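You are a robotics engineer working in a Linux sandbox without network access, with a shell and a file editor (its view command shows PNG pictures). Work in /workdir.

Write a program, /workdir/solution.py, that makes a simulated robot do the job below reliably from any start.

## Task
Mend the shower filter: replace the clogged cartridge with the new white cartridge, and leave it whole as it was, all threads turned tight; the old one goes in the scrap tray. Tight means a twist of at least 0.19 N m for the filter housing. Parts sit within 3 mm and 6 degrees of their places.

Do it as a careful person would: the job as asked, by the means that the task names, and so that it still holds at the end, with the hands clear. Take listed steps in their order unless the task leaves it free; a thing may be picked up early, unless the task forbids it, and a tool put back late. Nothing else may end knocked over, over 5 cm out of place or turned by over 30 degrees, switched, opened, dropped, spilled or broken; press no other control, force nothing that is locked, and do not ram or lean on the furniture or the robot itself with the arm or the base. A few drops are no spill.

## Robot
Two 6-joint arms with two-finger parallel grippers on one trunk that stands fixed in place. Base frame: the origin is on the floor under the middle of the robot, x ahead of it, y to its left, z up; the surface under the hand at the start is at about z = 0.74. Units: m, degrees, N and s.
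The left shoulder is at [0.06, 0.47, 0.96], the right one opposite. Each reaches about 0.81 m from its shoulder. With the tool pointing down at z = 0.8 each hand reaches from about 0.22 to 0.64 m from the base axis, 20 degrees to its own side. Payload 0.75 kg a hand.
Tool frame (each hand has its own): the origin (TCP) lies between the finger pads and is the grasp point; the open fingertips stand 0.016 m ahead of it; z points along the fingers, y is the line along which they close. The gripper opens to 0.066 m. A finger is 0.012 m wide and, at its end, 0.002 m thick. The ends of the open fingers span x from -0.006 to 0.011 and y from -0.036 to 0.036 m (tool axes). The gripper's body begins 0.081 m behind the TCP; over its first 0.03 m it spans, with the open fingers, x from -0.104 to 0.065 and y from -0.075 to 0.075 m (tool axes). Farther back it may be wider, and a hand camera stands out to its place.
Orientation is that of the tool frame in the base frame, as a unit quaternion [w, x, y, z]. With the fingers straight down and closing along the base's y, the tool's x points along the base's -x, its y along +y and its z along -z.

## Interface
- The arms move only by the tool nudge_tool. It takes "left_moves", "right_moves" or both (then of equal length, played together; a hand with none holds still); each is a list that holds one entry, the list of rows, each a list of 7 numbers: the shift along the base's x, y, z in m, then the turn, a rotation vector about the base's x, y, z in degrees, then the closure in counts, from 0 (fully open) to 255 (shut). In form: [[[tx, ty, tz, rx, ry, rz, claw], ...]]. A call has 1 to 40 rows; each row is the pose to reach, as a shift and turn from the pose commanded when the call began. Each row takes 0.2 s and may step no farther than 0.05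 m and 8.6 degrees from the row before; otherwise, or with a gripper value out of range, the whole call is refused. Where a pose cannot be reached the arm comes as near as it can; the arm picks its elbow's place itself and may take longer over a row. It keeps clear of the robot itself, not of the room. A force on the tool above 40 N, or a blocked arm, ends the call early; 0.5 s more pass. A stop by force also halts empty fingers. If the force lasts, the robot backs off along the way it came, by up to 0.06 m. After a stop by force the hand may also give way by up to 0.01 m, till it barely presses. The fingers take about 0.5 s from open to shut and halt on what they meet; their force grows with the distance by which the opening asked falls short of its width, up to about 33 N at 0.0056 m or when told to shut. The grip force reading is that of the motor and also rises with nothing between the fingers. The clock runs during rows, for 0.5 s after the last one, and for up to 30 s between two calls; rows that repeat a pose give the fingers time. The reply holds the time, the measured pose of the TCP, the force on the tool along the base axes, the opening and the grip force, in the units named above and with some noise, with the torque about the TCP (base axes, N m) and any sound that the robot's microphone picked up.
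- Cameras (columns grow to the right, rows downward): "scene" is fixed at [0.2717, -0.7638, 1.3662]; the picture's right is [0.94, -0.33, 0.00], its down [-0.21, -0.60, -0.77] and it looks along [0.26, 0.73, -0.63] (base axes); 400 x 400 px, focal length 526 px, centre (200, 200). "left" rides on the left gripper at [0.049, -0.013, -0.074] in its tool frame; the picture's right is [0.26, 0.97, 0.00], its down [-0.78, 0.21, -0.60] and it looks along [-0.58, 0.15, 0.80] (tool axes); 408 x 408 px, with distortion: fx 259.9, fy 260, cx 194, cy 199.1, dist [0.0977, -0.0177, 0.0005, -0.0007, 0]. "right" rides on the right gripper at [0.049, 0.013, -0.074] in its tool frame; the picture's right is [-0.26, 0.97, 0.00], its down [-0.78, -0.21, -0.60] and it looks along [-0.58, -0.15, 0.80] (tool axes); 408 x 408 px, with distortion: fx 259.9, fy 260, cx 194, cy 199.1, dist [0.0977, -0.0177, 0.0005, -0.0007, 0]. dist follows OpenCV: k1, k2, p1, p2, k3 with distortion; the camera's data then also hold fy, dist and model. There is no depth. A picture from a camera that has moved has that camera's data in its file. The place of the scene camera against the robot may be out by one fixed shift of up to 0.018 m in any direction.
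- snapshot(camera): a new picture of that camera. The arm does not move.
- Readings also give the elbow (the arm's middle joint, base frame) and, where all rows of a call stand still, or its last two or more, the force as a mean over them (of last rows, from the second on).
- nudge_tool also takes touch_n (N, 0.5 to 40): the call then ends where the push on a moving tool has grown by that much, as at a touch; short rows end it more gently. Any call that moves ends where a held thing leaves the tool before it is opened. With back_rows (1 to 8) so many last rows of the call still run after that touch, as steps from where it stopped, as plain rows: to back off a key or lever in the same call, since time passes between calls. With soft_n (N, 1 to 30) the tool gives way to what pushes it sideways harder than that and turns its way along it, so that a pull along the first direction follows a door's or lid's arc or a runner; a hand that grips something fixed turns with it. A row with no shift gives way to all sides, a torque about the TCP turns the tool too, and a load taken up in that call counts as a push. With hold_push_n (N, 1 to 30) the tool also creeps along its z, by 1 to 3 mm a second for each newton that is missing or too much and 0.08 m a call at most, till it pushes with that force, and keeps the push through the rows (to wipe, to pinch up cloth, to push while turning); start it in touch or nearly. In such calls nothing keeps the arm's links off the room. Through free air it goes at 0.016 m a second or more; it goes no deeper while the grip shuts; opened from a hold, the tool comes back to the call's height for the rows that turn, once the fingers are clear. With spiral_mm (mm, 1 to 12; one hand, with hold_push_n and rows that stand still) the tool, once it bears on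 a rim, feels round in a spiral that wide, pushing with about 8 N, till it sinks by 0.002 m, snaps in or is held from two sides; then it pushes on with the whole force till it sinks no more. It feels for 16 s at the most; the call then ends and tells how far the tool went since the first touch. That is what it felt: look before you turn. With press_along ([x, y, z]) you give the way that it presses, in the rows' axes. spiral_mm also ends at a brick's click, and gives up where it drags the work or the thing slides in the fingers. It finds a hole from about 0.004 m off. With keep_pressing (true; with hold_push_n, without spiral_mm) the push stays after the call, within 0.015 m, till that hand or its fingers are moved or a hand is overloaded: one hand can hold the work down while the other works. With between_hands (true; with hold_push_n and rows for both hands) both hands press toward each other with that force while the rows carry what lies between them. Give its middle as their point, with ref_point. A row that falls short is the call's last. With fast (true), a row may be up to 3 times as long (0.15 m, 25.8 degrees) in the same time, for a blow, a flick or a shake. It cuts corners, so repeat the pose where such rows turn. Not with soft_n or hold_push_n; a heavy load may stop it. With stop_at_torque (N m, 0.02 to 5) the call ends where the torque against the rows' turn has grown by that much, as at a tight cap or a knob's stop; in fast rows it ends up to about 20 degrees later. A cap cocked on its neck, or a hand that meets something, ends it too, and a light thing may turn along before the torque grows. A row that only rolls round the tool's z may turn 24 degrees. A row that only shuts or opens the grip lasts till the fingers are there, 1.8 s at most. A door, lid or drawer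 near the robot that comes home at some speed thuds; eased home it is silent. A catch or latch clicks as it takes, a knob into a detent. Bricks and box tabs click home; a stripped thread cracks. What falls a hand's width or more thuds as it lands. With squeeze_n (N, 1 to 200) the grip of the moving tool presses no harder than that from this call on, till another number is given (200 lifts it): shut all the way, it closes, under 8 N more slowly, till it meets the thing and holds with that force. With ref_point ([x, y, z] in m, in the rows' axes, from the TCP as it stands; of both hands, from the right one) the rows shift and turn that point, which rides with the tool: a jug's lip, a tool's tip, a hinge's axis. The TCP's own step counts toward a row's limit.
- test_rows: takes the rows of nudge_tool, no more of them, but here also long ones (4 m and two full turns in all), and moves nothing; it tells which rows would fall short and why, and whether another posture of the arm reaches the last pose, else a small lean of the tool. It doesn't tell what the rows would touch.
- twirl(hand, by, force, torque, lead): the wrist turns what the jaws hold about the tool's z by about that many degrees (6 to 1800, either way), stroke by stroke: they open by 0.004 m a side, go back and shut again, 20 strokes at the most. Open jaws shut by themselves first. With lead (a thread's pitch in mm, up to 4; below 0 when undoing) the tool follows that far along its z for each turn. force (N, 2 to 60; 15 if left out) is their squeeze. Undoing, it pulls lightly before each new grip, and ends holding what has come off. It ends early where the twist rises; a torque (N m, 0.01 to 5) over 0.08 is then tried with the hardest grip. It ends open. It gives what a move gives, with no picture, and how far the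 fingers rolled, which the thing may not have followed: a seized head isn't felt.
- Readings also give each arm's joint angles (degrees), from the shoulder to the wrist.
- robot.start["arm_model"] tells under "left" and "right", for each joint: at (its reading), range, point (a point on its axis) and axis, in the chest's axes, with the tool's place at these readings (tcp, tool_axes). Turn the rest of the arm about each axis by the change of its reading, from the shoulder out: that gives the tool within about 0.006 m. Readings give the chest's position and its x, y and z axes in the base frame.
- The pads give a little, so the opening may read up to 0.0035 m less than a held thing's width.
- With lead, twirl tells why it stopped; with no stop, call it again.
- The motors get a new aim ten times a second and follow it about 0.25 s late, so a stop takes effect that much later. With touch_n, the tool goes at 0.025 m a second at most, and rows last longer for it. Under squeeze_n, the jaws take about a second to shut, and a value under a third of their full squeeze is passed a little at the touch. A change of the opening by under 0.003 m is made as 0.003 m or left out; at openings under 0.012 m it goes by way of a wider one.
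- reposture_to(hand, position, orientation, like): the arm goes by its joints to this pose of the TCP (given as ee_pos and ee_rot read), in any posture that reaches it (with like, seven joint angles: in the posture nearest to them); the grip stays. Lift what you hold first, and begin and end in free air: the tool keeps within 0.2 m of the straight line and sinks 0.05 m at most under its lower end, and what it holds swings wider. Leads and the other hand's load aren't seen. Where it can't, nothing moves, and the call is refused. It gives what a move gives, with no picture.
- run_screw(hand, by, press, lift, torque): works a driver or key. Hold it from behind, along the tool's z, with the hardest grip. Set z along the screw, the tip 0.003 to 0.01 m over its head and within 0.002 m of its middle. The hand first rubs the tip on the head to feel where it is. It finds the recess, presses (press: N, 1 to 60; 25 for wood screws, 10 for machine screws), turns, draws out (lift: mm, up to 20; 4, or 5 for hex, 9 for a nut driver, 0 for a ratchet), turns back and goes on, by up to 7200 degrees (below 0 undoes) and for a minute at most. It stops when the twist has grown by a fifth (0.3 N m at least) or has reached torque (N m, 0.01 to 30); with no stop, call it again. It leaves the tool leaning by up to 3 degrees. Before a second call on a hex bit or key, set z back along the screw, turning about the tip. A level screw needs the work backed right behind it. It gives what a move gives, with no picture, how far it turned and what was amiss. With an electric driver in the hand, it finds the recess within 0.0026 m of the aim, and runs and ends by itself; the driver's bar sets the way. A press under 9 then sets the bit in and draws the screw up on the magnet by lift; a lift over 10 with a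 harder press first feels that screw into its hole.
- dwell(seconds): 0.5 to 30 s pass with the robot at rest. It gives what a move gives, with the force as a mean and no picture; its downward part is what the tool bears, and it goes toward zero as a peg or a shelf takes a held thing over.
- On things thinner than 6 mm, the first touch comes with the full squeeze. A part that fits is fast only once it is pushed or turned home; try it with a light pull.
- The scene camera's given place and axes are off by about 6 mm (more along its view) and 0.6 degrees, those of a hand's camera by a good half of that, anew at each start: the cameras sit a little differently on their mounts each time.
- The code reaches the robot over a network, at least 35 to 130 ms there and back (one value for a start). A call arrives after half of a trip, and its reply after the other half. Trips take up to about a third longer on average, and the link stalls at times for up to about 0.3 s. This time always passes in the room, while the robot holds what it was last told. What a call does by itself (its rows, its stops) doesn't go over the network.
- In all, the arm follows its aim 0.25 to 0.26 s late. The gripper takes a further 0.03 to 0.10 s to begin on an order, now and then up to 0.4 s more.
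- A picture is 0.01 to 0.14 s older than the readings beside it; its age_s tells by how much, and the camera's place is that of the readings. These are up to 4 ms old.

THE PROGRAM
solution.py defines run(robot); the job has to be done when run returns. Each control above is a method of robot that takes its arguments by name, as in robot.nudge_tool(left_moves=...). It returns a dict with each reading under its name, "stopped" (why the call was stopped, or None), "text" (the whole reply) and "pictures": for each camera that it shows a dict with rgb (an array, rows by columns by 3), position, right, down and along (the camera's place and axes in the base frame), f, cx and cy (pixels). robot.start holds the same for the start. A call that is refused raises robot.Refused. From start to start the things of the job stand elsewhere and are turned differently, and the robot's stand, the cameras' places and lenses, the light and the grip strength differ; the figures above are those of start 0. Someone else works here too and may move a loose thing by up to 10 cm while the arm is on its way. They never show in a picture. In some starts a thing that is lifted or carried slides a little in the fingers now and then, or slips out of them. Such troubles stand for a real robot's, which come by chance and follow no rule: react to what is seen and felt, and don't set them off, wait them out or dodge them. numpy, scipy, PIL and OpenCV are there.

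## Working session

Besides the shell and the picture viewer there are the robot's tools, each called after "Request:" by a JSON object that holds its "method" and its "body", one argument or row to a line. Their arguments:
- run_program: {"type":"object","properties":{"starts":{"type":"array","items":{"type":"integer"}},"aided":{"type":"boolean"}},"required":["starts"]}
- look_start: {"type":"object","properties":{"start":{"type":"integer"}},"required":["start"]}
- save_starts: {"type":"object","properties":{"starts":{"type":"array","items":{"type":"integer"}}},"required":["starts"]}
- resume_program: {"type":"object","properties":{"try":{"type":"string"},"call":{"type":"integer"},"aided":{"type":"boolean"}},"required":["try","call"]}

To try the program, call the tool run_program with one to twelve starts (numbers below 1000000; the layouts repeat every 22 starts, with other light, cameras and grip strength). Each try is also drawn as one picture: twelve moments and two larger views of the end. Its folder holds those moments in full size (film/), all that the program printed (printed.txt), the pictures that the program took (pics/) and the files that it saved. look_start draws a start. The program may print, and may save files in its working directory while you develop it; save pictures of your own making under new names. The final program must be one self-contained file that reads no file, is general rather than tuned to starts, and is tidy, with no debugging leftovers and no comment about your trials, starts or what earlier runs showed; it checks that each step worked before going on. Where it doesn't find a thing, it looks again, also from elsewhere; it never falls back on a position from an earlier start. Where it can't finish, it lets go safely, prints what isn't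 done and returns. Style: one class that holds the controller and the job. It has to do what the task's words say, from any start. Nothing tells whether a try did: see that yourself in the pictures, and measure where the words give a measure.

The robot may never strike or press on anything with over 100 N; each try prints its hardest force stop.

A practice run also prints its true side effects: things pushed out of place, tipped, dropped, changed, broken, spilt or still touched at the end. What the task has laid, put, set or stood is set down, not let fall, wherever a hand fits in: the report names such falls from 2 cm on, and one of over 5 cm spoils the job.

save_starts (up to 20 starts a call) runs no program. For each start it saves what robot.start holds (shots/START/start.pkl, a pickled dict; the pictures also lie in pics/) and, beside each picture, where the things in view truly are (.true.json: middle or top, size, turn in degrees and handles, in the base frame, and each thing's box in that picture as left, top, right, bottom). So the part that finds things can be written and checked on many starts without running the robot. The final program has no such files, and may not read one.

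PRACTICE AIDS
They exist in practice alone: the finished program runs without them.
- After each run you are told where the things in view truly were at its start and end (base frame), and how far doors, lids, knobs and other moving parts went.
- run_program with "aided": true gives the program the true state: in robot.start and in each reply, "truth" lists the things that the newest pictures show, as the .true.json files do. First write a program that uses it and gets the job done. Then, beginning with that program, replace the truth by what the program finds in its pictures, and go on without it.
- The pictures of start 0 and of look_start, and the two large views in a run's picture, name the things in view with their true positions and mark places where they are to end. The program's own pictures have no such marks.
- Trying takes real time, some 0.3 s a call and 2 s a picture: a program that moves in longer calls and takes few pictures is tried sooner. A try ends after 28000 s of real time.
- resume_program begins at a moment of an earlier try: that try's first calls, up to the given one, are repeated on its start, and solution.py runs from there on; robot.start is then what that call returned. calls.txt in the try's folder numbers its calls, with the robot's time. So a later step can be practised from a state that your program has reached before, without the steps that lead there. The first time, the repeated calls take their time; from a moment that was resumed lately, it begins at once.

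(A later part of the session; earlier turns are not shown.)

Request:
{"method": "run_program", "body": {
  "starts": [60,62,63,64,65,66,67,68,69,70,71,72],
  "aided": true
}}

```text
start 60: the program ran to its end; ended at 1059 s after 783 calls; force stops 0; side effects: none; picture: runs/028_start60/film.png
truly, at the start (base frame, m): filter head middle [0.455, -0.182, 0.801], turned -66.0 degrees; white cartridge middle [0.463, -0.426, 0.752], turned -72.0 degrees; black cartridge middle [0.455, -0.182, 0.819], turned -66.0 degrees; green cartridge middle [0.455, -0.182, 0.844], turned -66.0 degrees; filter housing middle [0.455, -0.182, 0.821], turned -66.0 degrees; clogged cartridge middle [0.455, -0.182, 0.794], turned -66.0 degrees; scrap top [0.534, 0.123, 0.744], turned -106.0 degrees; scrap tray middle [0.534, 0.123, 0.751], turned -106.0 degrees; leaflet middle [0.781, -0.279, 0.873], turned -84.0 degrees
truly, at the end (base frame, m): filter head middle [0.448, -0.187, 0.801], turned -66.0 degrees; white cartridge middle [0.448, -0.187, 0.794], turned -45.0 degrees; black cartridge middle [0.448, -0.187, 0.819], turned -27.0 degrees; green cartridge middle [0.448, -0.187, 0.844], turned -97.0 degrees; filter housing middle [0.448, -0.187, 0.821], turned -1.0 degrees; clogged cartridge middle [0.535, 0.123, 0.756], turned -52.0 degrees; scrap top [0.534, 0.123, 0.744], turned -106.0 degrees; scrap tray middle [0.534, 0.123, 0.751], turned -106.0 degrees
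783 The filter is mended.
calls 783 t 1058.6

start 62: the program ran to its end; ended at 1136 s after 859 calls; force stops 0; side effects: none; picture: runs/028_start62/film.png
truly, at the start (base frame, m): filter head middle [0.455, -0.123, 0.801], turned -133.0 degrees; white cartridge middle [0.454, -0.281, 0.752], turned -114.0 degrees; black cartridge middle [0.455, -0.124, 0.819], turned -133.0 degrees; green cartridge middle [0.455, -0.124, 0.844], turned -133.0 degrees; filter housing middle [0.455, -0.123, 0.821], turned -133.0 degrees; clogged cartridge middle [0.455, -0.124, 0.794], turned -133.0 degrees; scrap top [0.513, 0.172, 0.744], turned -104.0 degrees; scrap tray middle [0.513, 0.172, 0.751], turned -104.0 degrees; leaflet middle [0.753, -0.092, 0.873], turned -78.0 degrees
truly, at the end (base frame, m): filter head middle [0.451, -0.126, 0.801], turned -132.0 degrees; white cartridge middle [0.45, -0.127, 0.794], turned 156.0 degrees; black cartridge middle [0.45, -0.126, 0.819], turned -39.0 degrees; green cartridge middle [0.45, -0.126, 0.844], turned 141.0 degrees; filter housing middle [0.451, -0.126, 0.821], turned 70.0 degrees; clogged cartridge middle [0.514, 0.17, 0.756], turned -71.0 degrees; scrap top [0.513, 0.172, 0.744], turned -104.0 degrees; scrap tray middle [0.513, 0.172, 0.751], turned -104.0 degrees
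355 Setback: the clogged part was not where it had been
610 Setback: the housing part sits askew in the fingers
859 The filter is mended.
calls 859 t 1135.5

start 63: the program ran to its end; ended at 1101 s after 833 calls; force stops 0; side effects: none; picture: runs/028_start63/film.png
truly, at the start (base frame, m): filter head middle [0.554, -0.176, 0.801], turned -89.0 degrees; white cartridge middle [0.504, -0.337, 0.752], turned -96.0 degrees; black cartridge middle [0.554, -0.176, 0.819], turned -89.0 degrees; green cartridge middle [0.554, -0.176, 0.844], turned -89.0 degrees; filter housing middle [0.554, -0.176, 0.821], turned -89.0 degrees; clogged cartridge middle [0.554, -0.176, 0.794], turned -89.0 degrees; scrap top [0.535, 0.216, 0.744], turned -102.0 degrees; scrap tray middle [0.535, 0.216, 0.751], turned -102.0 degrees; leaflet middle [0.751, -0.178, 0.873], turned -89.0 degrees
truly, at the end (base frame, m): filter head middle [0.555, -0.176, 0.801], turned -85.0 degrees; clogged cartridge middle [0.537, 0.213, 0.756], turned -62.0 degrees; scrap top [0.535, 0.215, 0.744], turned -102.0 degrees; scrap tray middle [0.535, 0.215, 0.751], turned -102.0 degrees
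833 The filter is mended.
calls 833 t 1101.0

start 64: the program ran to its end; ended at 1062 s after 821 calls; force stops 0; side effects: none; picture: runs/028_start64/film.png
truly, at the start (base frame, m): filter head middle [0.509, -0.202, 0.801], turned -112.0 degrees; white cartridge middle [0.534, -0.346, 0.752], turned -103.0 degrees; black cartridge middle [0.509, -0.202, 0.819], turned -112.0 degrees; green cartridge middle [0.509, -0.202, 0.844], turned -112.0 degrees; filter housing middle [0.509, -0.202, 0.821], turned -112.0 degrees; clogged cartridge middle [0.509, -0.202, 0.794], turned -112.0 degrees; scrap top [0.562, 0.151, 0.744], turned -67.0 degrees; scrap tray middle [0.562, 0.151, 0.751], turned -67.0 degrees
truly, at the end (base frame, m): filter head middle [0.505, -0.205, 0.801], turned -110.0 degrees; white cartridge middle [0.505, -0.205, 0.794], turned -122.0 degrees; black cartridge middle [0.505, -0.205, 0.819], turned -146.0 degrees; green cartridge middle [0.506, -0.205, 0.844], turned -119.0 degrees; filter housing middle [0.505, -0.205, 0.821], turned -84.0 degrees; clogged cartridge middle [0.561, 0.149, 0.756], turned -92.0 degrees; scrap top [0.562, 0.151, 0.744], turned -67.0 degrees; scrap tray middle [0.562, 0.151, 0.751], turned -67.0 degrees
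821 The filter is mended.
calls 821 t 1061.8

start 65: the program ran to its end; ended at 1170 s after 897 calls; force stops 0; side effects: none; picture: runs/028_start65/film.png
truly, at the start (base frame, m): filter head middle [0.521, -0.131, 0.801], turned -117.0 degrees; white cartridge middle [0.458, -0.361, 0.752], turned -76.0 degrees; black cartridge middle [0.521, -0.131, 0.819], turned -117.0 degrees; green cartridge middle [0.521, -0.131, 0.844], turned -117.0 degrees; filter housing middle [0.521, -0.131, 0.821], turned -117.0 degrees; clogged cartridge middle [0.521, -0.131, 0.794], turned -117.0 degrees; scrap top [0.478, 0.089, 0.744], turned -125.0 degrees; scrap tray middle [0.478, 0.089, 0.751], turned -125.0 degrees; leaflet middle [0.707, -0.142, 0.873], turned -89.0 degrees
truly, at the end (base frame, m): filter head middle [0.524, -0.132, 0.801], turned -111.0 degrees; white cartridge middle [0.524, -0.132, 0.794], turned -126.0 degrees; black cartridge middle [0.524, -0.133, 0.819], turned -176.0 degrees; green cartridge middle [0.524, -0.133, 0.844], turned -6.0 degrees; filter housing middle [0.524, -0.132, 0.821], turned -172.0 degrees; clogged cartridge middle [0.478, 0.089, 0.756], turned -100.0 degrees; scrap top [0.478, 0.088, 0.744], turned -125.0 degrees; scrap tray middle [0.478, 0.088, 0.751], turned -125.0 degrees
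396 Setback: the clogged part was not where it had been
897 The filter is mended.
calls 897 t 1169.8

start 66: the program ran to its end; ended at 1112 s after 860 calls; force stops 0; side effects: none; picture: runs/028_start66/film.png
truly, at the start (base frame, m): filter head middle [0.57, -0.313, 0.801], turned -81.0 degrees; white cartridge middle [0.484, -0.344, 0.752], turned -78.0 degrees; black cartridge middle [0.57, -0.313, 0.819], turned -81.0 degrees; green cartridge middle [0.57, -0.313, 0.844], turned -81.0 degrees; filter housing middle [0.57, -0.313, 0.821], turned -81.0 degrees; clogged cartridge middle [0.57, -0.313, 0.794], turned -81.0 degrees; scrap top [0.454, 0.149, 0.744], turned -86.0 degrees; scrap tray middle [0.454, 0.149, 0.751], turned -86.0 degrees
truly, at the end (base frame, m): filter head middle [0.557, -0.317, 0.801], turned -77.0 degrees; white cartridge middle [0.557, -0.316, 0.794], turned 45.0 degrees; black cartridge middle [0.557, -0.317, 0.819], turned -114.0 degrees; green cartridge middle [0.556, -0.317, 0.844], turned 46.0 degrees; filter housing middle [0.557, -0.317, 0.821], turned -4.0 degrees; clogged cartridge middle [0.453, 0.149, 0.756], turned -60.0 degrees; scrap top [0.455, 0.149, 0.744], turned -86.0 degrees; scrap tray middle [0.455, 0.149, 0.751], turned -86.0 degrees
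860 The filter is mended.
calls 860 t 1112.2

start 67: the program ran to its end; ended at 1219 s after 921 calls; force stops 0; side effects: none; picture: runs/028_start67/film.png
truly, at the start (base frame, m): filter head middle [0.542, -0.334, 0.801], turned -88.0 degrees; white cartridge middle [0.65, -0.29, 0.752], turned -78.0 degrees; black cartridge middle [0.542, -0.334, 0.819], turned -88.0 degrees; green cartridge middle [0.542, -0.334, 0.844], turned -88.0 degrees; filter housing middle [0.542, -0.334, 0.821], turned -88.0 degrees; clogged cartridge middle [0.542, -0.334, 0.794], turned -88.0 degrees; scrap top [0.523, 0.235, 0.744], turned -88.0 degrees; scrap tray middle [0.523, 0.235, 0.751], turned -88.0 degrees
truly, at the end (base frame, m): filter head middle [0.531, -0.336, 0.801], turned -89.0 degrees; white cartridge middle [0.531, -0.336, 0.794], turned -104.0 degrees; black cartridge middle [0.53, -0.336, 0.819], turned -105.0 degrees; green cartridge middle [0.531, -0.336, 0.844], turned -122.0 degrees; filter housing middle [0.531, -0.336, 0.821], turned -43.0 degrees; clogged cartridge middle [0.528, 0.231, 0.756], turned -61.0 degrees; scrap top [0.523, 0.235, 0.744], turned -88.0 degrees; scrap tray middle [0.523, 0.235, 0.751], turned -88.0 degrees
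921 The filter is mended.
calls 921 t 1218.5

start 68: the program ran to its end; ended at 1053 s after 821 calls; force stops 0; side effects: none; picture: runs/028_start68/film.png
truly, at the start (base frame, m): filter head middle [0.537, -0.212, 0.801], turned -81.0 degrees; white cartridge middle [0.409, -0.337, 0.752], turned -105.0 degrees; black cartridge middle [0.537, -0.212, 0.819], turned -81.0 degrees; green cartridge middle [0.537, -0.212, 0.844], turned -81.0 degrees; filter housing middle [0.537, -0.212, 0.821], turned -81.0 degrees; clogged cartridge middle [0.537, -0.212, 0.794], turned -81.0 degrees; scrap top [0.44, 0.152, 0.744], turned -92.0 degrees; scrap tray middle [0.44, 0.152, 0.751], turned -92.0 degrees
truly, at the end (base frame, m): filter head middle [0.527, -0.218, 0.801], turned -85.0 degrees; white cartridge middle [0.527, -0.217, 0.794], turned -102.0 degrees; black cartridge middle [0.526, -0.217, 0.819], turned -115.0 degrees; filter housing middle [0.527, -0.218, 0.821], turned -84.0 degrees; clogged cartridge middle [0.442, 0.151, 0.756], turned -65.0 degrees; scrap top [0.44, 0.152, 0.744], turned -92.0 degrees; scrap tray middle [0.44, 0.152, 0.751], turned -92.0 degrees
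821 The filter is mended.
calls 821 t 1053.1

start 69: the program ran to its end; ended at 1377 s after 1077 calls; force stops 0; side effects: none; picture: runs/028_start69/film.png
truly, at the start (base frame, m): filter head middle [0.479, -0.065, 0.801], turned -144.0 degrees; white cartridge middle [0.429, -0.27, 0.752], turned -90.0 degrees; black cartridge middle [0.479, -0.065, 0.819], turned -144.0 degrees; green cartridge middle [0.479, -0.065, 0.844], turned -144.0 degrees; filter housing middle [0.479, -0.065, 0.821], turned -144.0 degrees; clogged cartridge middle [0.479, -0.065, 0.794], turned -144.0 degrees; scrap top [0.442, 0.216, 0.744], turned -109.0 degrees; scrap tray middle [0.442, 0.216, 0.751], turned -109.0 degrees; leaflet middle [0.708, -0.109, 0.873], turned -83.0 degrees
truly, at the end (base frame, m): filter head middle [0.477, -0.066, 0.801], turned 39.0 degrees; white cartridge middle [0.477, -0.066, 0.794], turned 134.0 degrees; black cartridge middle [0.477, -0.066, 0.819], turned 159.0 degrees; green cartridge middle [0.477, -0.066, 0.844], turned 23.0 degrees; filter housing middle [0.477, -0.066, 0.821], turned 110.0 degrees; clogged cartridge middle [0.443, 0.215, 0.756], turned 115.0 degrees; scrap top [0.442, 0.216, 0.744], turned -109.0 degrees; scrap tray middle [0.442, 0.216, 0.751], turned -109.0 degrees
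254 Setback: stopped in row 16 (right hand): the held thing left the tool; the commanded pose is now the measured one
388 Setback: the housing part stopped 0.081 m from its seat
1077 The filter is mended.
calls 1077 t 1377.1

start 70: the program ran to its end; ended at 1181 s after 863 calls; force stops 0; side effects: none; picture: runs/028_start70/film.png
truly, at the start (base frame, m): filter head middle [0.436, -0.195, 0.801], turned -95.0 degrees; white cartridge middle [0.454, -0.314, 0.752], turned -102.0 degrees; black cartridge middle [0.436, -0.195, 0.819], turned -95.0 degrees; green cartridge middle [0.436, -0.195, 0.844], turned -95.0 degrees; filter housing middle [0.436, -0.195, 0.821], turned -95.0 degrees; clogged cartridge middle [0.436, -0.195, 0.794], turned -95.0 degrees; scrap top [0.484, 0.211, 0.744], turned -70.0 degrees; scrap tray middle [0.484, 0.211, 0.751], turned -70.0 degrees
truly, at the end (base frame, m): filter head middle [0.428, -0.202, 0.801], turned -96.0 degrees; white cartridge middle [0.427, -0.202, 0.794], turned -20.0 degrees; black cartridge middle [0.428, -0.202, 0.819], turned 142.0 degrees; green cartridge middle [0.428, -0.202, 0.844], turned -137.0 degrees; filter housing middle [0.428, -0.202, 0.821], turned -77.0 degrees; clogged cartridge middle [0.487, 0.212, 0.756], turned -73.0 degrees; scrap top [0.484, 0.21, 0.744], turned -70.0 degrees; scrap tray middle [0.484, 0.21, 0.751], turned -70.0 degrees
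344 Setback: the clogged part was not where it had been
388 Setback: the clogged part was not where it had been
405 Setback: the clogged part was not where it had been
422 Setback: the clogged part was not where it had been
863 The filter is mended.
calls 863 t 1180.9

start 71: the program ran to its end; ended at 1018 s after 772 calls; force stops 0; side effects: none; picture: runs/028_start71/film.png
truly, at the start (base frame, m): filter head middle [0.505, -0.287, 0.801], turned -87.0 degrees; white cartridge middle [0.369, -0.389, 0.752], turned -106.0 degrees; black cartridge middle [0.505, -0.287, 0.819], turned -87.0 degrees; green cartridge middle [0.505, -0.287, 0.844], turned -87.0 degrees; filter housing middle [0.505, -0.287, 0.821], turned -87.0 degrees; clogged cartridge middle [0.505, -0.287, 0.794], turned -87.0 degrees; scrap top [0.379, 0.098, 0.744], turned -99.0 degrees; scrap tray middle [0.379, 0.098, 0.751], turned -99.0 degrees; leaflet middle [0.671, -0.146, 0.873], turned -88.0 degrees
truly, at the end (base frame, m): filter head middle [0.501, -0.289, 0.801], turned -86.0 degrees; white cartridge middle [0.502, -0.289, 0.794], turned -118.0 degrees; black cartridge middle [0.502, -0.289, 0.819], turned -105.0 degrees; green cartridge middle [0.501, -0.289, 0.844], turned 107.0 degrees; filter housing middle [0.501, -0.289, 0.821], turned -59.0 degrees; clogged cartridge middle [0.381, 0.097, 0.756], turned -72.0 degrees; scrap top [0.379, 0.098, 0.744], turned -99.0 degrees; scrap tray middle [0.379, 0.098, 0.751], turned -99.0 degrees
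772 The filter is mended.
calls 772 t 1017.6

start 72: the program ran to its end; ended at 1217 s after 949 calls; force stops 0; side effects: none; picture: runs/028_start72/film.png
truly, at the start (base frame, m): filter head middle [0.52, -0.274, 0.801], turned -68.0 degrees; white cartridge middle [0.426, -0.28, 0.752], turned -98.0 degrees; black cartridge middle [0.52, -0.274, 0.819], turned -68.0 degrees; green cartridge middle [0.52, -0.274, 0.844], turned -68.0 degrees; filter housing middle [0.52, -0.274, 0.821], turned -68.0 degrees; clogged cartridge middle [0.52, -0.274, 0.794], turned -68.0 degrees; scrap top [0.463, 0.157, 0.744], turned -56.0 degrees; scrap tray middle [0.463, 0.157, 0.751], turned -56.0 degrees; leaflet middle [0.709, -0.029, 0.873], turned -91.0 degrees
truly, at the end (base frame, m): filter head middle [0.505, -0.281, 0.801], turned -70.0 degrees; clogged cartridge middle [0.468, 0.153, 0.756], turned -54.0 degrees; scrap top [0.463, 0.157, 0.744], turned -56.0 degrees; scrap tray middle [0.463, 0.157, 0.751], turned -56.0 degrees
333 Setback: stopped in row 10 (right hand): the held thing left the tool; the commanded pose is now the measured one
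630 Setback: stopped in row 11 (right hand): the held thing left the tool; the commanded pose is now the measured one
949 The filter is mended.
calls 949 t 1216.7
```

```bash
cd /workdir/dev && cat ctx.sh; ./ctx.sh 028_start69 236 470 190 | grep -v ' tw ' | head -150
```

```text
#!/bin/sh
awk -v a=$2 -v b=$3 '$1>=a && $1<=b' /workdir/runs/$1/dbg.txt | grep -v -E " tw |CHECKP|^[0-9]+ +!! (pick_up|strip|refit|thread_on|set_down|scrap)" | cut -c1-${4:-170}
236    lower right 0.848 0.027
238     = False tcp [ 416.5 -104.8  846.4] err [-0.1 -0.7 -1.5] F [-0.8, -1.7, 1.5] w 0.0659 0.0 
241    = None tcp [ 416.5 -104.9  846. ] err [-0.  0.  0.] F [-1.5, -1.2, -0.4] w 0.0573 26.6 filter housing [ 429 -106  826] y-28 t0
241   = None tcp [ 416.5 -104.9  846. ] err [-0.  0.  0.] F [-1.5, -1.2, -0.4] w 0.0573 26.6 filter housing [ 429 -106  826] y-28 t0
241  screw 1
251   = False tcp [ 415.  -103.4  845.5] err [-1.5  1.5 -0.4] F [-2.0, -1.2, 15.1] w 0.0573 26.7 filter housing [ 429 -106  826] y-109 t0
253  lift right
254    >> nudge_tool ['stopped in row 16 (right hand): the held thing left the tool; the commanded pose is now the measured one']
254   !! lift InterruptedError stopped in row 16 (right hand): the held thing left the tool; the commanded pose is now the measured one
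254  !! open_filter InterruptedError stopped in row 16 (right hand): the held thing left the tool; the commanded pose is now the measured one
254 PRINT Setback: stopped in row 16 (right hand): the held thing left the tool; the commanded pose is now the measured one
254 recover
254  release right
258  search right housing [ 416.5 -102.8  932.1]
271     spot housing 4 [ 416.1 -104.2  876.6] [1.19 0.86] err [-11.9   2.8  -1.4]
271 open_filter
271  draw_near
271  gauge housing -1
280     spot housing 1 [ 415.5 -104.6  876.4] [0.96 0.67] err [-12.5   2.4  -1.6]
280     spot housing 1 [ 416.  -104.3  877.5] [0.91 0.68] err [-12.    2.7  -0.5]
280     spot housing 1 [ 416.  -104.6  876.3] [1.13 0.9 ] err [-12.    2.4  -1.7]
280  take right housing -94.224
283     spot housing 1 [ 416.1 -104.4  876.5] [1.24 0.94] err [-11.9   2.6  -1.5]
287     spot housing 1 [ 416.1 -104.6  876.2] [1.14 0.9 ] err [-11.9   2.4  -1.8]
287   close_on right housing [ 416.1 -104.6  848.2]
291    lower right 0.848 0.027
293     = False tcp [ 414.4 -104.8  845.7] err [-1.6 -0.3 -2.5] F [1.2, 0.0, 2.4] w 0.0654 0.1 
299    = None tcp [ 416.1 -104.8  847.7] err [ 0.   0.1 -0. ] F [3.8, 3.7, 2.2] w 0.0581 27.2 filter housing [ 428 -106  826] y-108 t0
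299   = None tcp [ 416.1 -104.8  847.7] err [ 0.   0.1 -0. ] F [3.8, 3.7, 2.2] w 0.0581 27.2 filter housing [ 428 -106  826] y-108 t0
299  screw 1
309   = False tcp [ 423.1 -114.9  838.8] err [  7.  -10.2  -9. ] F [7.1, 5.2, 18.3] w 0.0573 25.0 filter housing [ 437 -119  826] y121 t0
311  lift right
313   = None tcp [ 423.1 -111.6  969.8] err [-0.   3.4  3.9] F [-0.6, -0.7, -2.8] w 0.0574 26.5 filter housing [ 435 -116  948] y123 t3
313  sight_head [ 423.2 -114.9  965.8]
316     marks brass 1 None 0.0 [ 416.1 -104.6  860.8] head [ 435 -122  801] y85 t0
319     marks brass 1 ([ 419.1 -116.6  751.9] 80) 0.19 [ 416.1 -104.6  860.8] head [ 435 -122  801] y85 t0
322     marks brass 1 None 0.0 [ 416.1 -104.6  860.8] head [ 435 -122  801] y85 t0
325     marks brass 1 ([ 422.1 -116.6  751.9] 86) 0.47 [ 416.1 -104.6  860.8] head [ 435 -122  801] y85 t0
328     marks brass 1 None 0.0 [ 416.1 -104.6  860.8] head [ 435 -122  801] y85 t0
331     marks brass 1 None 0.0 [ 416.1 -104.6  860.8] head [ 435 -122  801] y85 t0
331  slide_on housing
331   offset_in_hand right
333      spot housing 1 [ 422.3 -115.6  989.8] [0.45 0.38] err [-10.7   1.4  -6.2]
333    = [ 0.5 -1.2 26.1] tcp [ 421.8 -114.4  963.7] err [-1.4  0.5 -2.1] F [-6.1, -5.4, -1.6] w 0.0574 27.1 filter housing [ 433 -117  942] y15 t4
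342   lower right 0.830
345    = True tcp [ 417.8 -102.3  931.9] err [2.2 1.1 9.1] F [5.7, 6.6, 13.6] w 0.0573 26.7 filter housing [ 429 -105  908] y15 t1
345   offset_in_hand right
347      spot housing 1 [ 416.3 -103.1  957.6] [0.65 0.68] err [-12.7   2.9  -2.4]
347    = [-1.3 -0.6 25.4] tcp [ 417.6 -102.5  932.1] err [2.  0.9 9.3] F [6.2, 6.3, 8.5] w 0.0573 26.3 filter housing [ 429 -106  909] y15 t1
350   lower right 0.830
352    = True tcp [ 420.6 -103.7  931.6] err [1.2 0.2 3.5] F [3.7, 3.9, 11.0] w 0.0573 25.8 filter housing [ 431 -107  908] y15 t0
352   offset_in_hand right
354      spot housing 1 [ 419.6 -104.2  957.1] [0.73 0.79] err [-11.4   2.8  -2.9]
354    = [-1.  -0.5 25.3] tcp [ 420.6 -103.7  931.8] err [1.2 0.2 3.6] F [5.4, 5.7, 7.1] w 0.0573 26.8 filter housing [ 431 -107  908] y15 t0
359   lower right 0.831
362    = True tcp [ 416.6 -102.3  931.4] err [1.1 0.6 8.7] F [2.4, 2.0, 16.2] w 0.0573 25.8 filter housing [ 427 -106  908] y15 t1
362   offset_in_hand right
364      spot housing 1 [ 416.1 -102.9  956.9] [0.77 0.83] err [-10.9   3.1  -3.1]
364    = [-0.5 -0.6 25.3] tcp [ 416.6 -102.3  931.6] err [1.1 0.6 8.9] F [-0.2, -1.8, 7.3] w 0.0573 26.1 filter housing [ 427 -106  908] y15 t1
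367   lower right 0.831
369    = True tcp [ 417.4 -105.9  931.8] err [ 0.2 -0.1  4.2] F [2.4, 3.2, 12.5] w 0.0573 26.2 filter housing [ 428 -109  909] y15 t1
369   offset_in_hand right
371      spot housing 1 [ 416.8 -105.8  956.7] [0.72 0.76] err [-11.2   4.2  -4.3]
371    = [-0.4  0.3 24.8] tcp [ 417.2 -106.   931.9] err [-0.  -0.2  4.3] F [-0.2, -0.3, 4.1] w 0.0573 25.9 filter housing [ 428 -110  909] y14 t1
376   lower right 0.831
378    = True tcp [ 417.9 -102.6  931.8] err [0.8 0.4 3.8] F [2.3, 3.8, 9.7] w 0.0573 26.3 filter housing [ 429 -106  908] y15 t1
378   offset_in_hand right
380      spot housing 1 [ 417.4 -103.   956.8] [0.77 0.85] err [-10.6   3.   -3.2]
380    = [-0.4 -0.2 24.9] tcp [ 417.7 -102.8  932. ] err [0.6 0.2 4. ] F [5.5, 6.6, 6.3] w 0.0573 26.4 filter housing [ 428 -106  908] y15 t1
383   lower right 0.831
386    = True tcp [ 414.4 -106.7  931.8] err [-0.4 -1.1  8.9] F [1.4, 2.3, 12.5] w 0.0573 26.3 filter housing [ 425 -110  908] y15 t1
386   offset_in_hand right
388      spot housing 1 [ 413.6 -106.7  957. ] [0.75 0.81] err [-11.4   3.3  -3. ]
388    = [-0.6 -0.3 25.2] tcp [ 414.2 -106.5  931.8] err [-0.6 -1.   8.8] F [1.8, 0.6, 3.5] w 0.0573 26.1 filter housing [ 425 -110  908] y15 t1
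388   !! slide_on InterruptedError the housing part stopped 0.081 m from its seat
388  !! open_filter InterruptedError the housing part stopped 0.081 m from its seat
388 PRINT Setback: the housing part stopped 0.081 m from its seat
388 recover
388  set_down right [ 310.  -190.   839.9]
391   touch_down right [ 310.  -190.   839.9]
393    lower right 0.782
398     = True tcp [ 310.  -190.2  816. ] err [ 0.  -0.2  4. ] F [-2.9, -2.3, 19.6] w 0.0573 25.8 filter housing [ 321 -193  792] y15 t1
398    release right
404      spot housing 1 [ 308.2 -192.   841.8] [0.9  0.76] err [-12.8   2.   -0.2]
404 open_filter
404 strip
404  uncover
408     spot black 1 None [0 0] 
408     spot clogged 1 None [0 0] 
408     spot green 1 [ 423.  -118.2  855.8] [1.   0.89] err [-13.    2.8  -1.2]
408  pick_up right green [ 510.  -220.   761.9]
408   take right green 44.105 0
411      spot green 1 [ 423.4 -118.6  855.9] [0.99 0.89] err [-12.6   2.4  -1.1]
415      spot green 1 [ 423.  -118.7  855.5] [0.85 0.76] err [-13.    2.3  -1.5]
415    close_on right green [ 423.  -118.7  853.5]
417     lower right 0.854 0.027
419      = False tcp [ 421.4 -120.5  851.2] err [-1.6 -1.8 -2.3] F [0.9, 0.4, 3.0] w 0.0659 0.1 
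424     = None tcp [ 423.7 -118.9  852.5] err [ 0.  -0.1  0.1] F [0.7, 1.7, -0.5] w 0.047 26.3 green cartridge [ 436 -121  845] y82 t0
424    = None tcp [ 423.7 -118.9  852.5] err [ 0.  -0.1  0.1] F [0.7, 1.7, -0.5] w 0.047 26.3 green cartridge [ 436 -121  845] y82 t0
424   lift right
426    = None tcp [ 423.6 -119.1  912.4] err [-0.1 -0.3 -1.5] F [3.2, 2.5, -1.6] w 0.047 26.8 green cartridge [ 436 -122  905] y82 t0
426  set_down right [ 510.  -220.   761.9]
428   touch_down right [ 510.  -220.   761.9]
431    lower right 0.730
437     = True tcp [ 507.2 -219.7  759.3] err [-2.8  0.3  4.4] F [-5.6, -2.7, 12.2] w 0.047 26.8 green cartridge [ 520 -223  752] y37 t0
437    release right
443      spot green 1 [ 508.  -219.8  762.2] [1.2  0.99] err [-12.    3.2  -2.8]
443  uncover
447     spot black 1 [ 423.9 -118.6  830.1] [0.88 0.88] err [-12.1   2.4  -1.9]
447  pick_up right black [ 510.  -330.   761.9]
447   take right black 44.006 0
450      spot black 1 [ 423.8 -118.4  830.1] [0.84 0.92] err [-12.2   2.6  -1.9]
454      spot black 1 [ 424.2 -118.4  829.4] [0.61 0.71] err [-11.8   2.6  -2.6]
454    close_on right black [ 424.2 -118.4  827.4]
455     lower right 0.827 0.027
457      = False tcp [ 423.3 -120.7  824. ] err [-0.8 -2.3 -3.4] F [-1.4, -2.6, 1.8] w 0.0659 0.1 
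462     = None tcp [ 423.6 -118.8  825.9] err [0.  0.  0.1] F [0.1, -0.3, -0.2] w 0.0472 27.3 black cartridge [ 436 -122  820] y82 t0
462    = None tcp [ 423.6 -118.8  825.9] err [0.  0.  0.1] F [0.1, -0.3, -0.2] w 0.0472 27.3 black cartridge [ 436 -122  820] y82 t0
462   lift right
463    = None tcp [ 425.7 -117.2  912.7] err [ 2.   1.5 -1.2] F [1.0, 0.2, -4.1] w 0.0472 26.8 black cartridge [ 437 -120  907] y82 t0
463  set_down right [ 510.  -330.   761.9]
465   touch_down right [ 510.  -330.   761.9]
467    lower right 0.730
```

```bash
cd /workdir/dev && awk '$1>=75 && $1<=313' /workdir/runs/028_start69/dbg.txt | grep -E ' tw |screw|lift|shift|marks' | cut -c1-200
```

```text
122  screw 1
125     tw -0.12 Tz -0.11 yaw -59 Fz 18.9 push 21 [ 0.4  0.1 -1.2] head [ 431 -104  801] y-144 t0 | housing [ 431 -104  821] y-109 t0
126     tw -0.07 Tz -0.05 yaw -24 Fz 19.3 push 21 [ 0.7  0.6 -1.4] head [ 431 -104  801] y-144 t0 | housing [ 431 -104  822] y-73 t0
127     tw -0.07 Tz -0.05 yaw 11 Fz 16.5 push 21 [ 0.5  1.  -1.4] head [ 431 -104  801] y-144 t0 | housing [ 431 -104  822] y-38 t0
128     tw -0.08 Tz -0.04 yaw 46 Fz 18.0 push 21 [-0.3  1.1 -1.3] head [ 431 -104  802] y-143 t0 | housing [ 430 -104  822] y-3 t0
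129     tw -0.08 Tz -0.05 yaw 81 Fz 20.7 push 22 [-0.6  1.4 -1.3] head [ 431 -104  801] y-143 t0 | housing [ 431 -104  822] y32 t0
130     tw -0.12 Tz -0.09 yaw 116 Fz 18.3 push 21 [-0.9  1.3 -1.3] head [ 431 -104  801] y-143 t0 | housing [ 431 -104  822] y67 t0
131     tw -0.09 Tz -0.05 yaw 151 Fz 21.7 push 21 [-1.2  1.  -1.2] head [ 431 -104  801] y-143 t0 | housing [ 431 -104  823] y102 t0
132     tw -0.10 Tz -0.09 yaw 186 Fz 20.4 push 20 [-1.3  0.6 -1.2] head [ 431 -104  801] y-143 t0 | housing [ 431 -104  823] y137 t0
163  screw 1
166     tw -0.10 Tz -0.09 yaw -59 Fz 16.4 push 19 [ 0.1 -0.  -0.4] head [ 431 -104  801] y-143 t0 | housing [ 431 -104  823] y171 t0
167     tw -0.07 Tz -0.04 yaw -24 Fz 16.1 push 20 [ 0.  -0.  -0.4] head [ 431 -104  801] y-143 t0 | housing [ 431 -104  823] y-154 t0
168     tw -0.06 Tz -0.05 yaw 11 Fz 17.9 push 21 [-0.4  0.2 -1.1] head [ 431 -104  801] y-143 t0 | housing [ 430 -104  823] y-120 t0
169     tw -0.09 Tz -0.07 yaw 46 Fz 18.1 push 21 [-0.4 -0.4 -2.2] head [ 430 -104  801] y-143 t0 | housing [ 430 -104  824] y-87 t0
170     tw -0.09 Tz -0.06 yaw 81 Fz 17.7 push 21 [-0.1 -0.7 -2.1] head [ 430 -104  801] y-143 t0 | housing [ 430 -104  824] y-52 t0
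171     tw -0.10 Tz -0.07 yaw 116 Fz 19.5 push 22 [ 0.2 -0.5 -2. ] head [ 430 -104  801] y-143 t0 | housing [ 430 -104  824] y-17 t0
172     tw -0.10 Tz -0.07 yaw 151 Fz 16.4 push 22 [ 0.4 -0.2 -2. ] head [ 430 -104  801] y-143 t0 | housing [ 430 -104  824] y18 t0
173     tw -0.09 Tz -0.05 yaw 186 Fz 19.0 push 23 [ 0.2  0.1 -2. ] head [ 430 -104  801] y-143 t0 | housing [ 430 -104  824] y53 t0
203  screw 1
207     tw -0.12 Tz -0.11 yaw -59 Fz 21.2 push 24 [ 0.3  0.1 -0.7] head [ 430 -105  801] y-143 t0 | housing [ 430 -105  825] y87 t0
208     tw -0.10 Tz -0.1 yaw -24 Fz 21.6 push 24 [ 0.7  0.5 -0.8] head [ 430 -105  801] y-143 t0 | housing [ 430 -105  825] y122 t0
209     tw -0.10 Tz -0.08 yaw 11 Fz 19.6 push 23 [ 0.7  0.9 -0.7] head [ 430 -105  801] y-143 t0 | housing [ 430 -105  825] y157 t0
210     tw -0.12 Tz -0.09 yaw 46 Fz 20.3 push 23 [ 0.3  1.4 -0.6] head [ 430 -105  801] y-143 t0 | housing [ 430 -105  825] y-168 t0
211     tw -0.09 Tz -0.05 yaw 81 Fz 17.7 push 23 [-0.2  1.5 -0.5] head [ 430 -105  801] y-143 t0 | housing [ 430 -105  825] y-133 t0
212     tw -0.10 Tz -0.1 yaw 116 Fz 20.6 push 23 [-0.7  1.2 -0.5] head [ 430 -105  801] y-143 t0 | housing [ 430 -105  826] y-98 t0
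213     tw -0.12 Tz -0.1 yaw 151 Fz 17.0 push 23 [-1.2  0.8 -0.5] head [ 430 -105  801] y-143 t0 | housing [ 430 -105  826] y-63 t0
214     tw -0.08 Tz -0.06 yaw 186 Fz 19.0 push 23 [-1.3  0.8 -0.7] head [ 430 -105  801] y-143 t0 | housing [ 430 -105  826] y-28 t0
241  screw 1
244     tw -0.07 Tz -0.03 yaw -59 Fz 15.1 push 18 [ 0.7  0.5 -0.2] head [ 429 -106  801] y-143 t0 | housing [ 429 -106  826] y6 t0
245     tw -0.15 Tz -0.14 yaw -24 Fz 18.8 push 19 [ 0.8  0.9 -0.1] head [ 429 -106  801] y-142 t0 | housing [ 428 -106  826] y41 t0
246     tw -0.12 Tz -0.1 yaw 11 Fz 16.2 push 19 [0.5 1.7 0.1] head [ 429 -106  801] y-142 t0 | housing [ 428 -106  826] y76 t0
247     tw -0.20 Tz -0.17 yaw 46 Fz 18.6 push 20 [ 0.1  2.4 -0.1] head [ 429 -106  801] y-142 t0 | housing [ 428 -106  826] y110 t0
248     tw -0.17 Tz -0.15 yaw 81 Fz 19.8 push 20 [-0.9  2.7 -0.1] head [ 429 -106  801] y-142 t0 | housing [ 428 -106  826] y146 t1
249     tw -0.19 Tz -0.15 yaw 116 Fz 20.1 push 19 [-1.5  2.3 -0.5] head [ 428 -106  801] y-142 t0 | housing [ 428 -106  826] y-179 t0
250     tw -0.18 Tz -0.14 yaw 151 Fz 18.1 push 19 [-1.8  1.9 -0.5] head [ 429 -107  801] y-142 t0 | housing [ 428 -106  826] y-144 t0
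251     tw -0.15 Tz -0.12 yaw 186 Fz 15.1 push 19 [-1.5  1.5 -0.4] head [ 428 -107  801] y-142 t0 | housing [ 429 -106  826] y-109 t0
253  lift right
254   !! lift InterruptedError stopped in row 16 (right hand): the held thing left the tool; the commanded pose is now the measured one
299  screw 1
303     tw -0.60 Tz -0.6 yaw -59 Fz 16.0 push 21 [ 0.7 -6.5 -5.6] head [ 428 -113  801] y-123 t0 | housing [ 428 -113  826] y-86 t0
304     tw -0.56 Tz -0.55 yaw -24 Fz 17.0 push 22 [  5.  -11.3  -6.4] head [ 432 -119  801] y-89 t0 | housing [ 432 -119  826] y-52 t0
305     tw -0.71 Tz -0.66 yaw 11 Fz 17.0 push 23 [ 3.8 -8.7 -7. ] head [ 430 -117  801] y-55 t0 | housing [ 430 -117  826] y-18 t0
306     tw -0.82 Tz -0.69 yaw 46 Fz 17.6 push 24 [ 0.8 -4.9 -7.1] head [ 428 -114  801] y-20 t0 | housing [ 428 -114  826] y17 t0
307     tw -0.72 Tz -0.63 yaw 81 Fz 19.5 push 24 [ 0.7 -5.9 -8.1] head [ 429 -116  801] y15 t0 | housing [ 429 -116  826] y52 t0
308     tw -0.72 Tz -0.58 yaw 116 Fz 18.9 push 24 [ 3.2 -7.8 -8.4] head [ 432 -118  801] y50 t0 | housing [ 432 -118  826] y87 t0
309     tw -0.66 Tz -0.53 yaw 151 Fz 18.3 push 24 [  7.  -10.2  -9. ] head [ 437 -119  801] y84 t0 | housing [ 437 -119  826] y121 t0
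311  lift right
```

```bash
cd /workdir/dev && cat nm.py; python nm.py 028_start69 1 4 225:335
```

```text
import sys,pickle,cv2,numpy as np
# nm.py run scale ncol [tag substrings or a:b]
N=pickle.load(open(f'/workdir/runs/{sys.argv[1]}/notes.pkl','rb')); k=float(sys.argv[2]); nc=int(sys.argv[3]); sel=sys.argv[4:]
if sel and ':' in sel[0]: a,b=map(int,sel[0].split(':')); N=[v for v in N if a<=v['call']<=b]; sel=sel[1:]
ims=[]
for v in N:
    if sel and not any(s in v['tag'] for s in sel): continue
    im=cv2.resize(np.ascontiguousarray(v['rgb'][:,:,::-1]),None,fx=k,fy=k,interpolation=cv2.INTER_CUBIC if k>1 else cv2.INTER_AREA); cv2.putText(im,f"{v['call']} {v['tag']}",(4,14),0,.45,(0,255,255),1); ims.append(im)
while len(ims)%nc: ims.append(ims[0]*0)
cv2.imwrite('/workdir/dev/v.png',np.vstack([np.hstack(ims[i:i+nc]) for i in range(0,len(ims),nc)]))
```

```bash
cd /workdir/dev && ./ctx.sh 028_start70 325 450 190; python nm.py 028_start70 0.75 5 340:445
```

```text
326      spot clogged 1 [411.7   1.5 765.6] [1.09 0.86] err [-9.3  3.5  0.6]
326 scrap
329  find_tray
329  pick_up left clogged [507.2 222.4 769. ]
329   take left clogged -53.092 10
332      spot clogged 1 None [0.31 0.33] 
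332    search left clogged [411.7   1.5 765.6]
344       spot clogged 4 [443.    7.3 775.2] [1.   0.83] err [22.   9.3 10.2]
344    !! take InterruptedError the clogged part was not where it had been
344 PRINT Setback: the clogged part was not where it had been
344 recover
344 scrap
346  find_tray
346  pick_up left clogged [507.2 222.4 769. ]
346   take left clogged -50.374 10
349      spot clogged 1 [443.2   7.3 777. ] [1.11 0.89] err [22.2  9.3 12. ]
353      spot clogged 1 [442.8   7.4 777.1] [1.04 0.85] err [21.8  9.4 12.1]
353    close_on left clogged [442.8   7.4 775.1]
354     lower left 0.775 0.027
355      = False tcp [442.5   8.  774.3] err [-0.3  0.7 -0.9] F [0.0, 0.2, 2.5] w 0.066 0.0 
359     = None tcp [442.9   7.  774.9] err [-0.1  0.1 -0. ] F [0.8, -0.6, 0.1] w 0.0474 33.0 clogged cartridge [420  -2 753] y-94 t0
359    = None tcp [442.9   7.  774.9] err [-0.1  0.1 -0. ] F [0.8, -0.6, 0.1] w 0.0474 33.0 clogged cartridge [420  -2 753] y-94 t0
359   lift left
361    = None tcp [443.9   7.9 792.9] err [ 0.8  1.1 -0.5] F [1.1, -1.6, -3.4] w 0.0474 32.6 clogged cartridge [421  -1 771] y-94 t0
364  check_tray {'hand': 'left', 'rgb': array([[[131, 12 [493.6 228.8 863.7]
364  set_down left [507.2 222.4 769. ]
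365   touch_down left [507.2 222.4 769. ]
366    lower left 0.737
370     = True tcp [509.  221.3 777.7] err [ 1.8 -1.1  5.7] F [-3.8, 2.8, 12.0] w 0.0474 33.4 clogged cartridge [490 210 756] y-73 t0
370    release left
376      spot clogged 1 None [0.39 0.36] 
376    search left clogged [509.  221.3 769. ]
388       spot clogged 4 [509.1 218.1 767.7] [0.56 0.33] err [18.1  8.1 -1.3]
388    !! touch_down InterruptedError the clogged part was not where it had been
388 PRINT Setback: the clogged part was not where it had been
388 recover
388 scrap
390  find_tray
390  pick_up left clogged [507.2 222.4 769. ]
390   take left clogged -29.268 0
393      spot clogged 1 None [0.38 0.31] 
393    search left clogged [509.1 218.1 767.7]
405       spot clogged 4 [509.3 218.2 767.6] [0.58 0.34] err [18.3  8.2 -1.4]
405    !! take InterruptedError the clogged part was not where it had been
405 PRINT Setback: the clogged part was not where it had been
405 recover
405 scrap
407  find_tray
407  pick_up left clogged [507.2 222.4 769. ]
407   take left clogged -29.248 0
410      spot clogged 1 None [0.4  0.31] 
410    search left clogged [509.3 218.2 767.6]
422       spot clogged 4 [509.6 218.9 768.8] [0.56 0.32] err [18.6  8.9 -0.2]
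422    !! take InterruptedError the clogged part was not where it had been
422 PRINT Setback: the clogged part was not where it had been
422 recover
422 scrap
424  find_tray
424  pick_up left clogged [507.2 222.4 769. ]
424   take left clogged -29.160 0
427      spot clogged 1 [511.  220.3 769. ] [0.46 0.31] err [20.  10.3  0. ]
431      spot clogged 1 [511.2 220.  769.7] [0.44 0.32] err [20.2 10.   0.7]
431    close_on left clogged [511.2 220.  767.7]
434     lower left 0.768 0.027
435      = False tcp [512.8 219.1 771. ] err [ 1.6 -0.9  3.3] F [2.1, -0.5, 2.1] w 0.066 0.0 
439     = None tcp [511.8 220.3 768.2] err [-0.  -0.1  0.1] F [-1.0, 0.6, -0.1] w 0.0474 33.1 clogged cartridge [491 211 757] y-73 t0
439    = None tcp [511.8 220.3 768.2] err [-0.  -0.1  0.1] F [-1.0, 0.6, -0.1] w 0.0474 33.1 clogged cartridge [491 211 757] y-73 t0
439   lift left
440    = None tcp [511.  220.6 789.7] err [-0.8  0.2 -3.8] F [-0.3, -0.2, -5.8] w 0.0474 33.1 clogged cartridge [491 211 778] y-73 t0
443  check_tray {'hand': 'left', 'rgb': array([[[126, 12 [506.5 222.5 861.2]
443  set_down left [507.2 222.4 769. ]
444   touch_down left [507.2 222.4 769. ]
445    lower left 0.737
```

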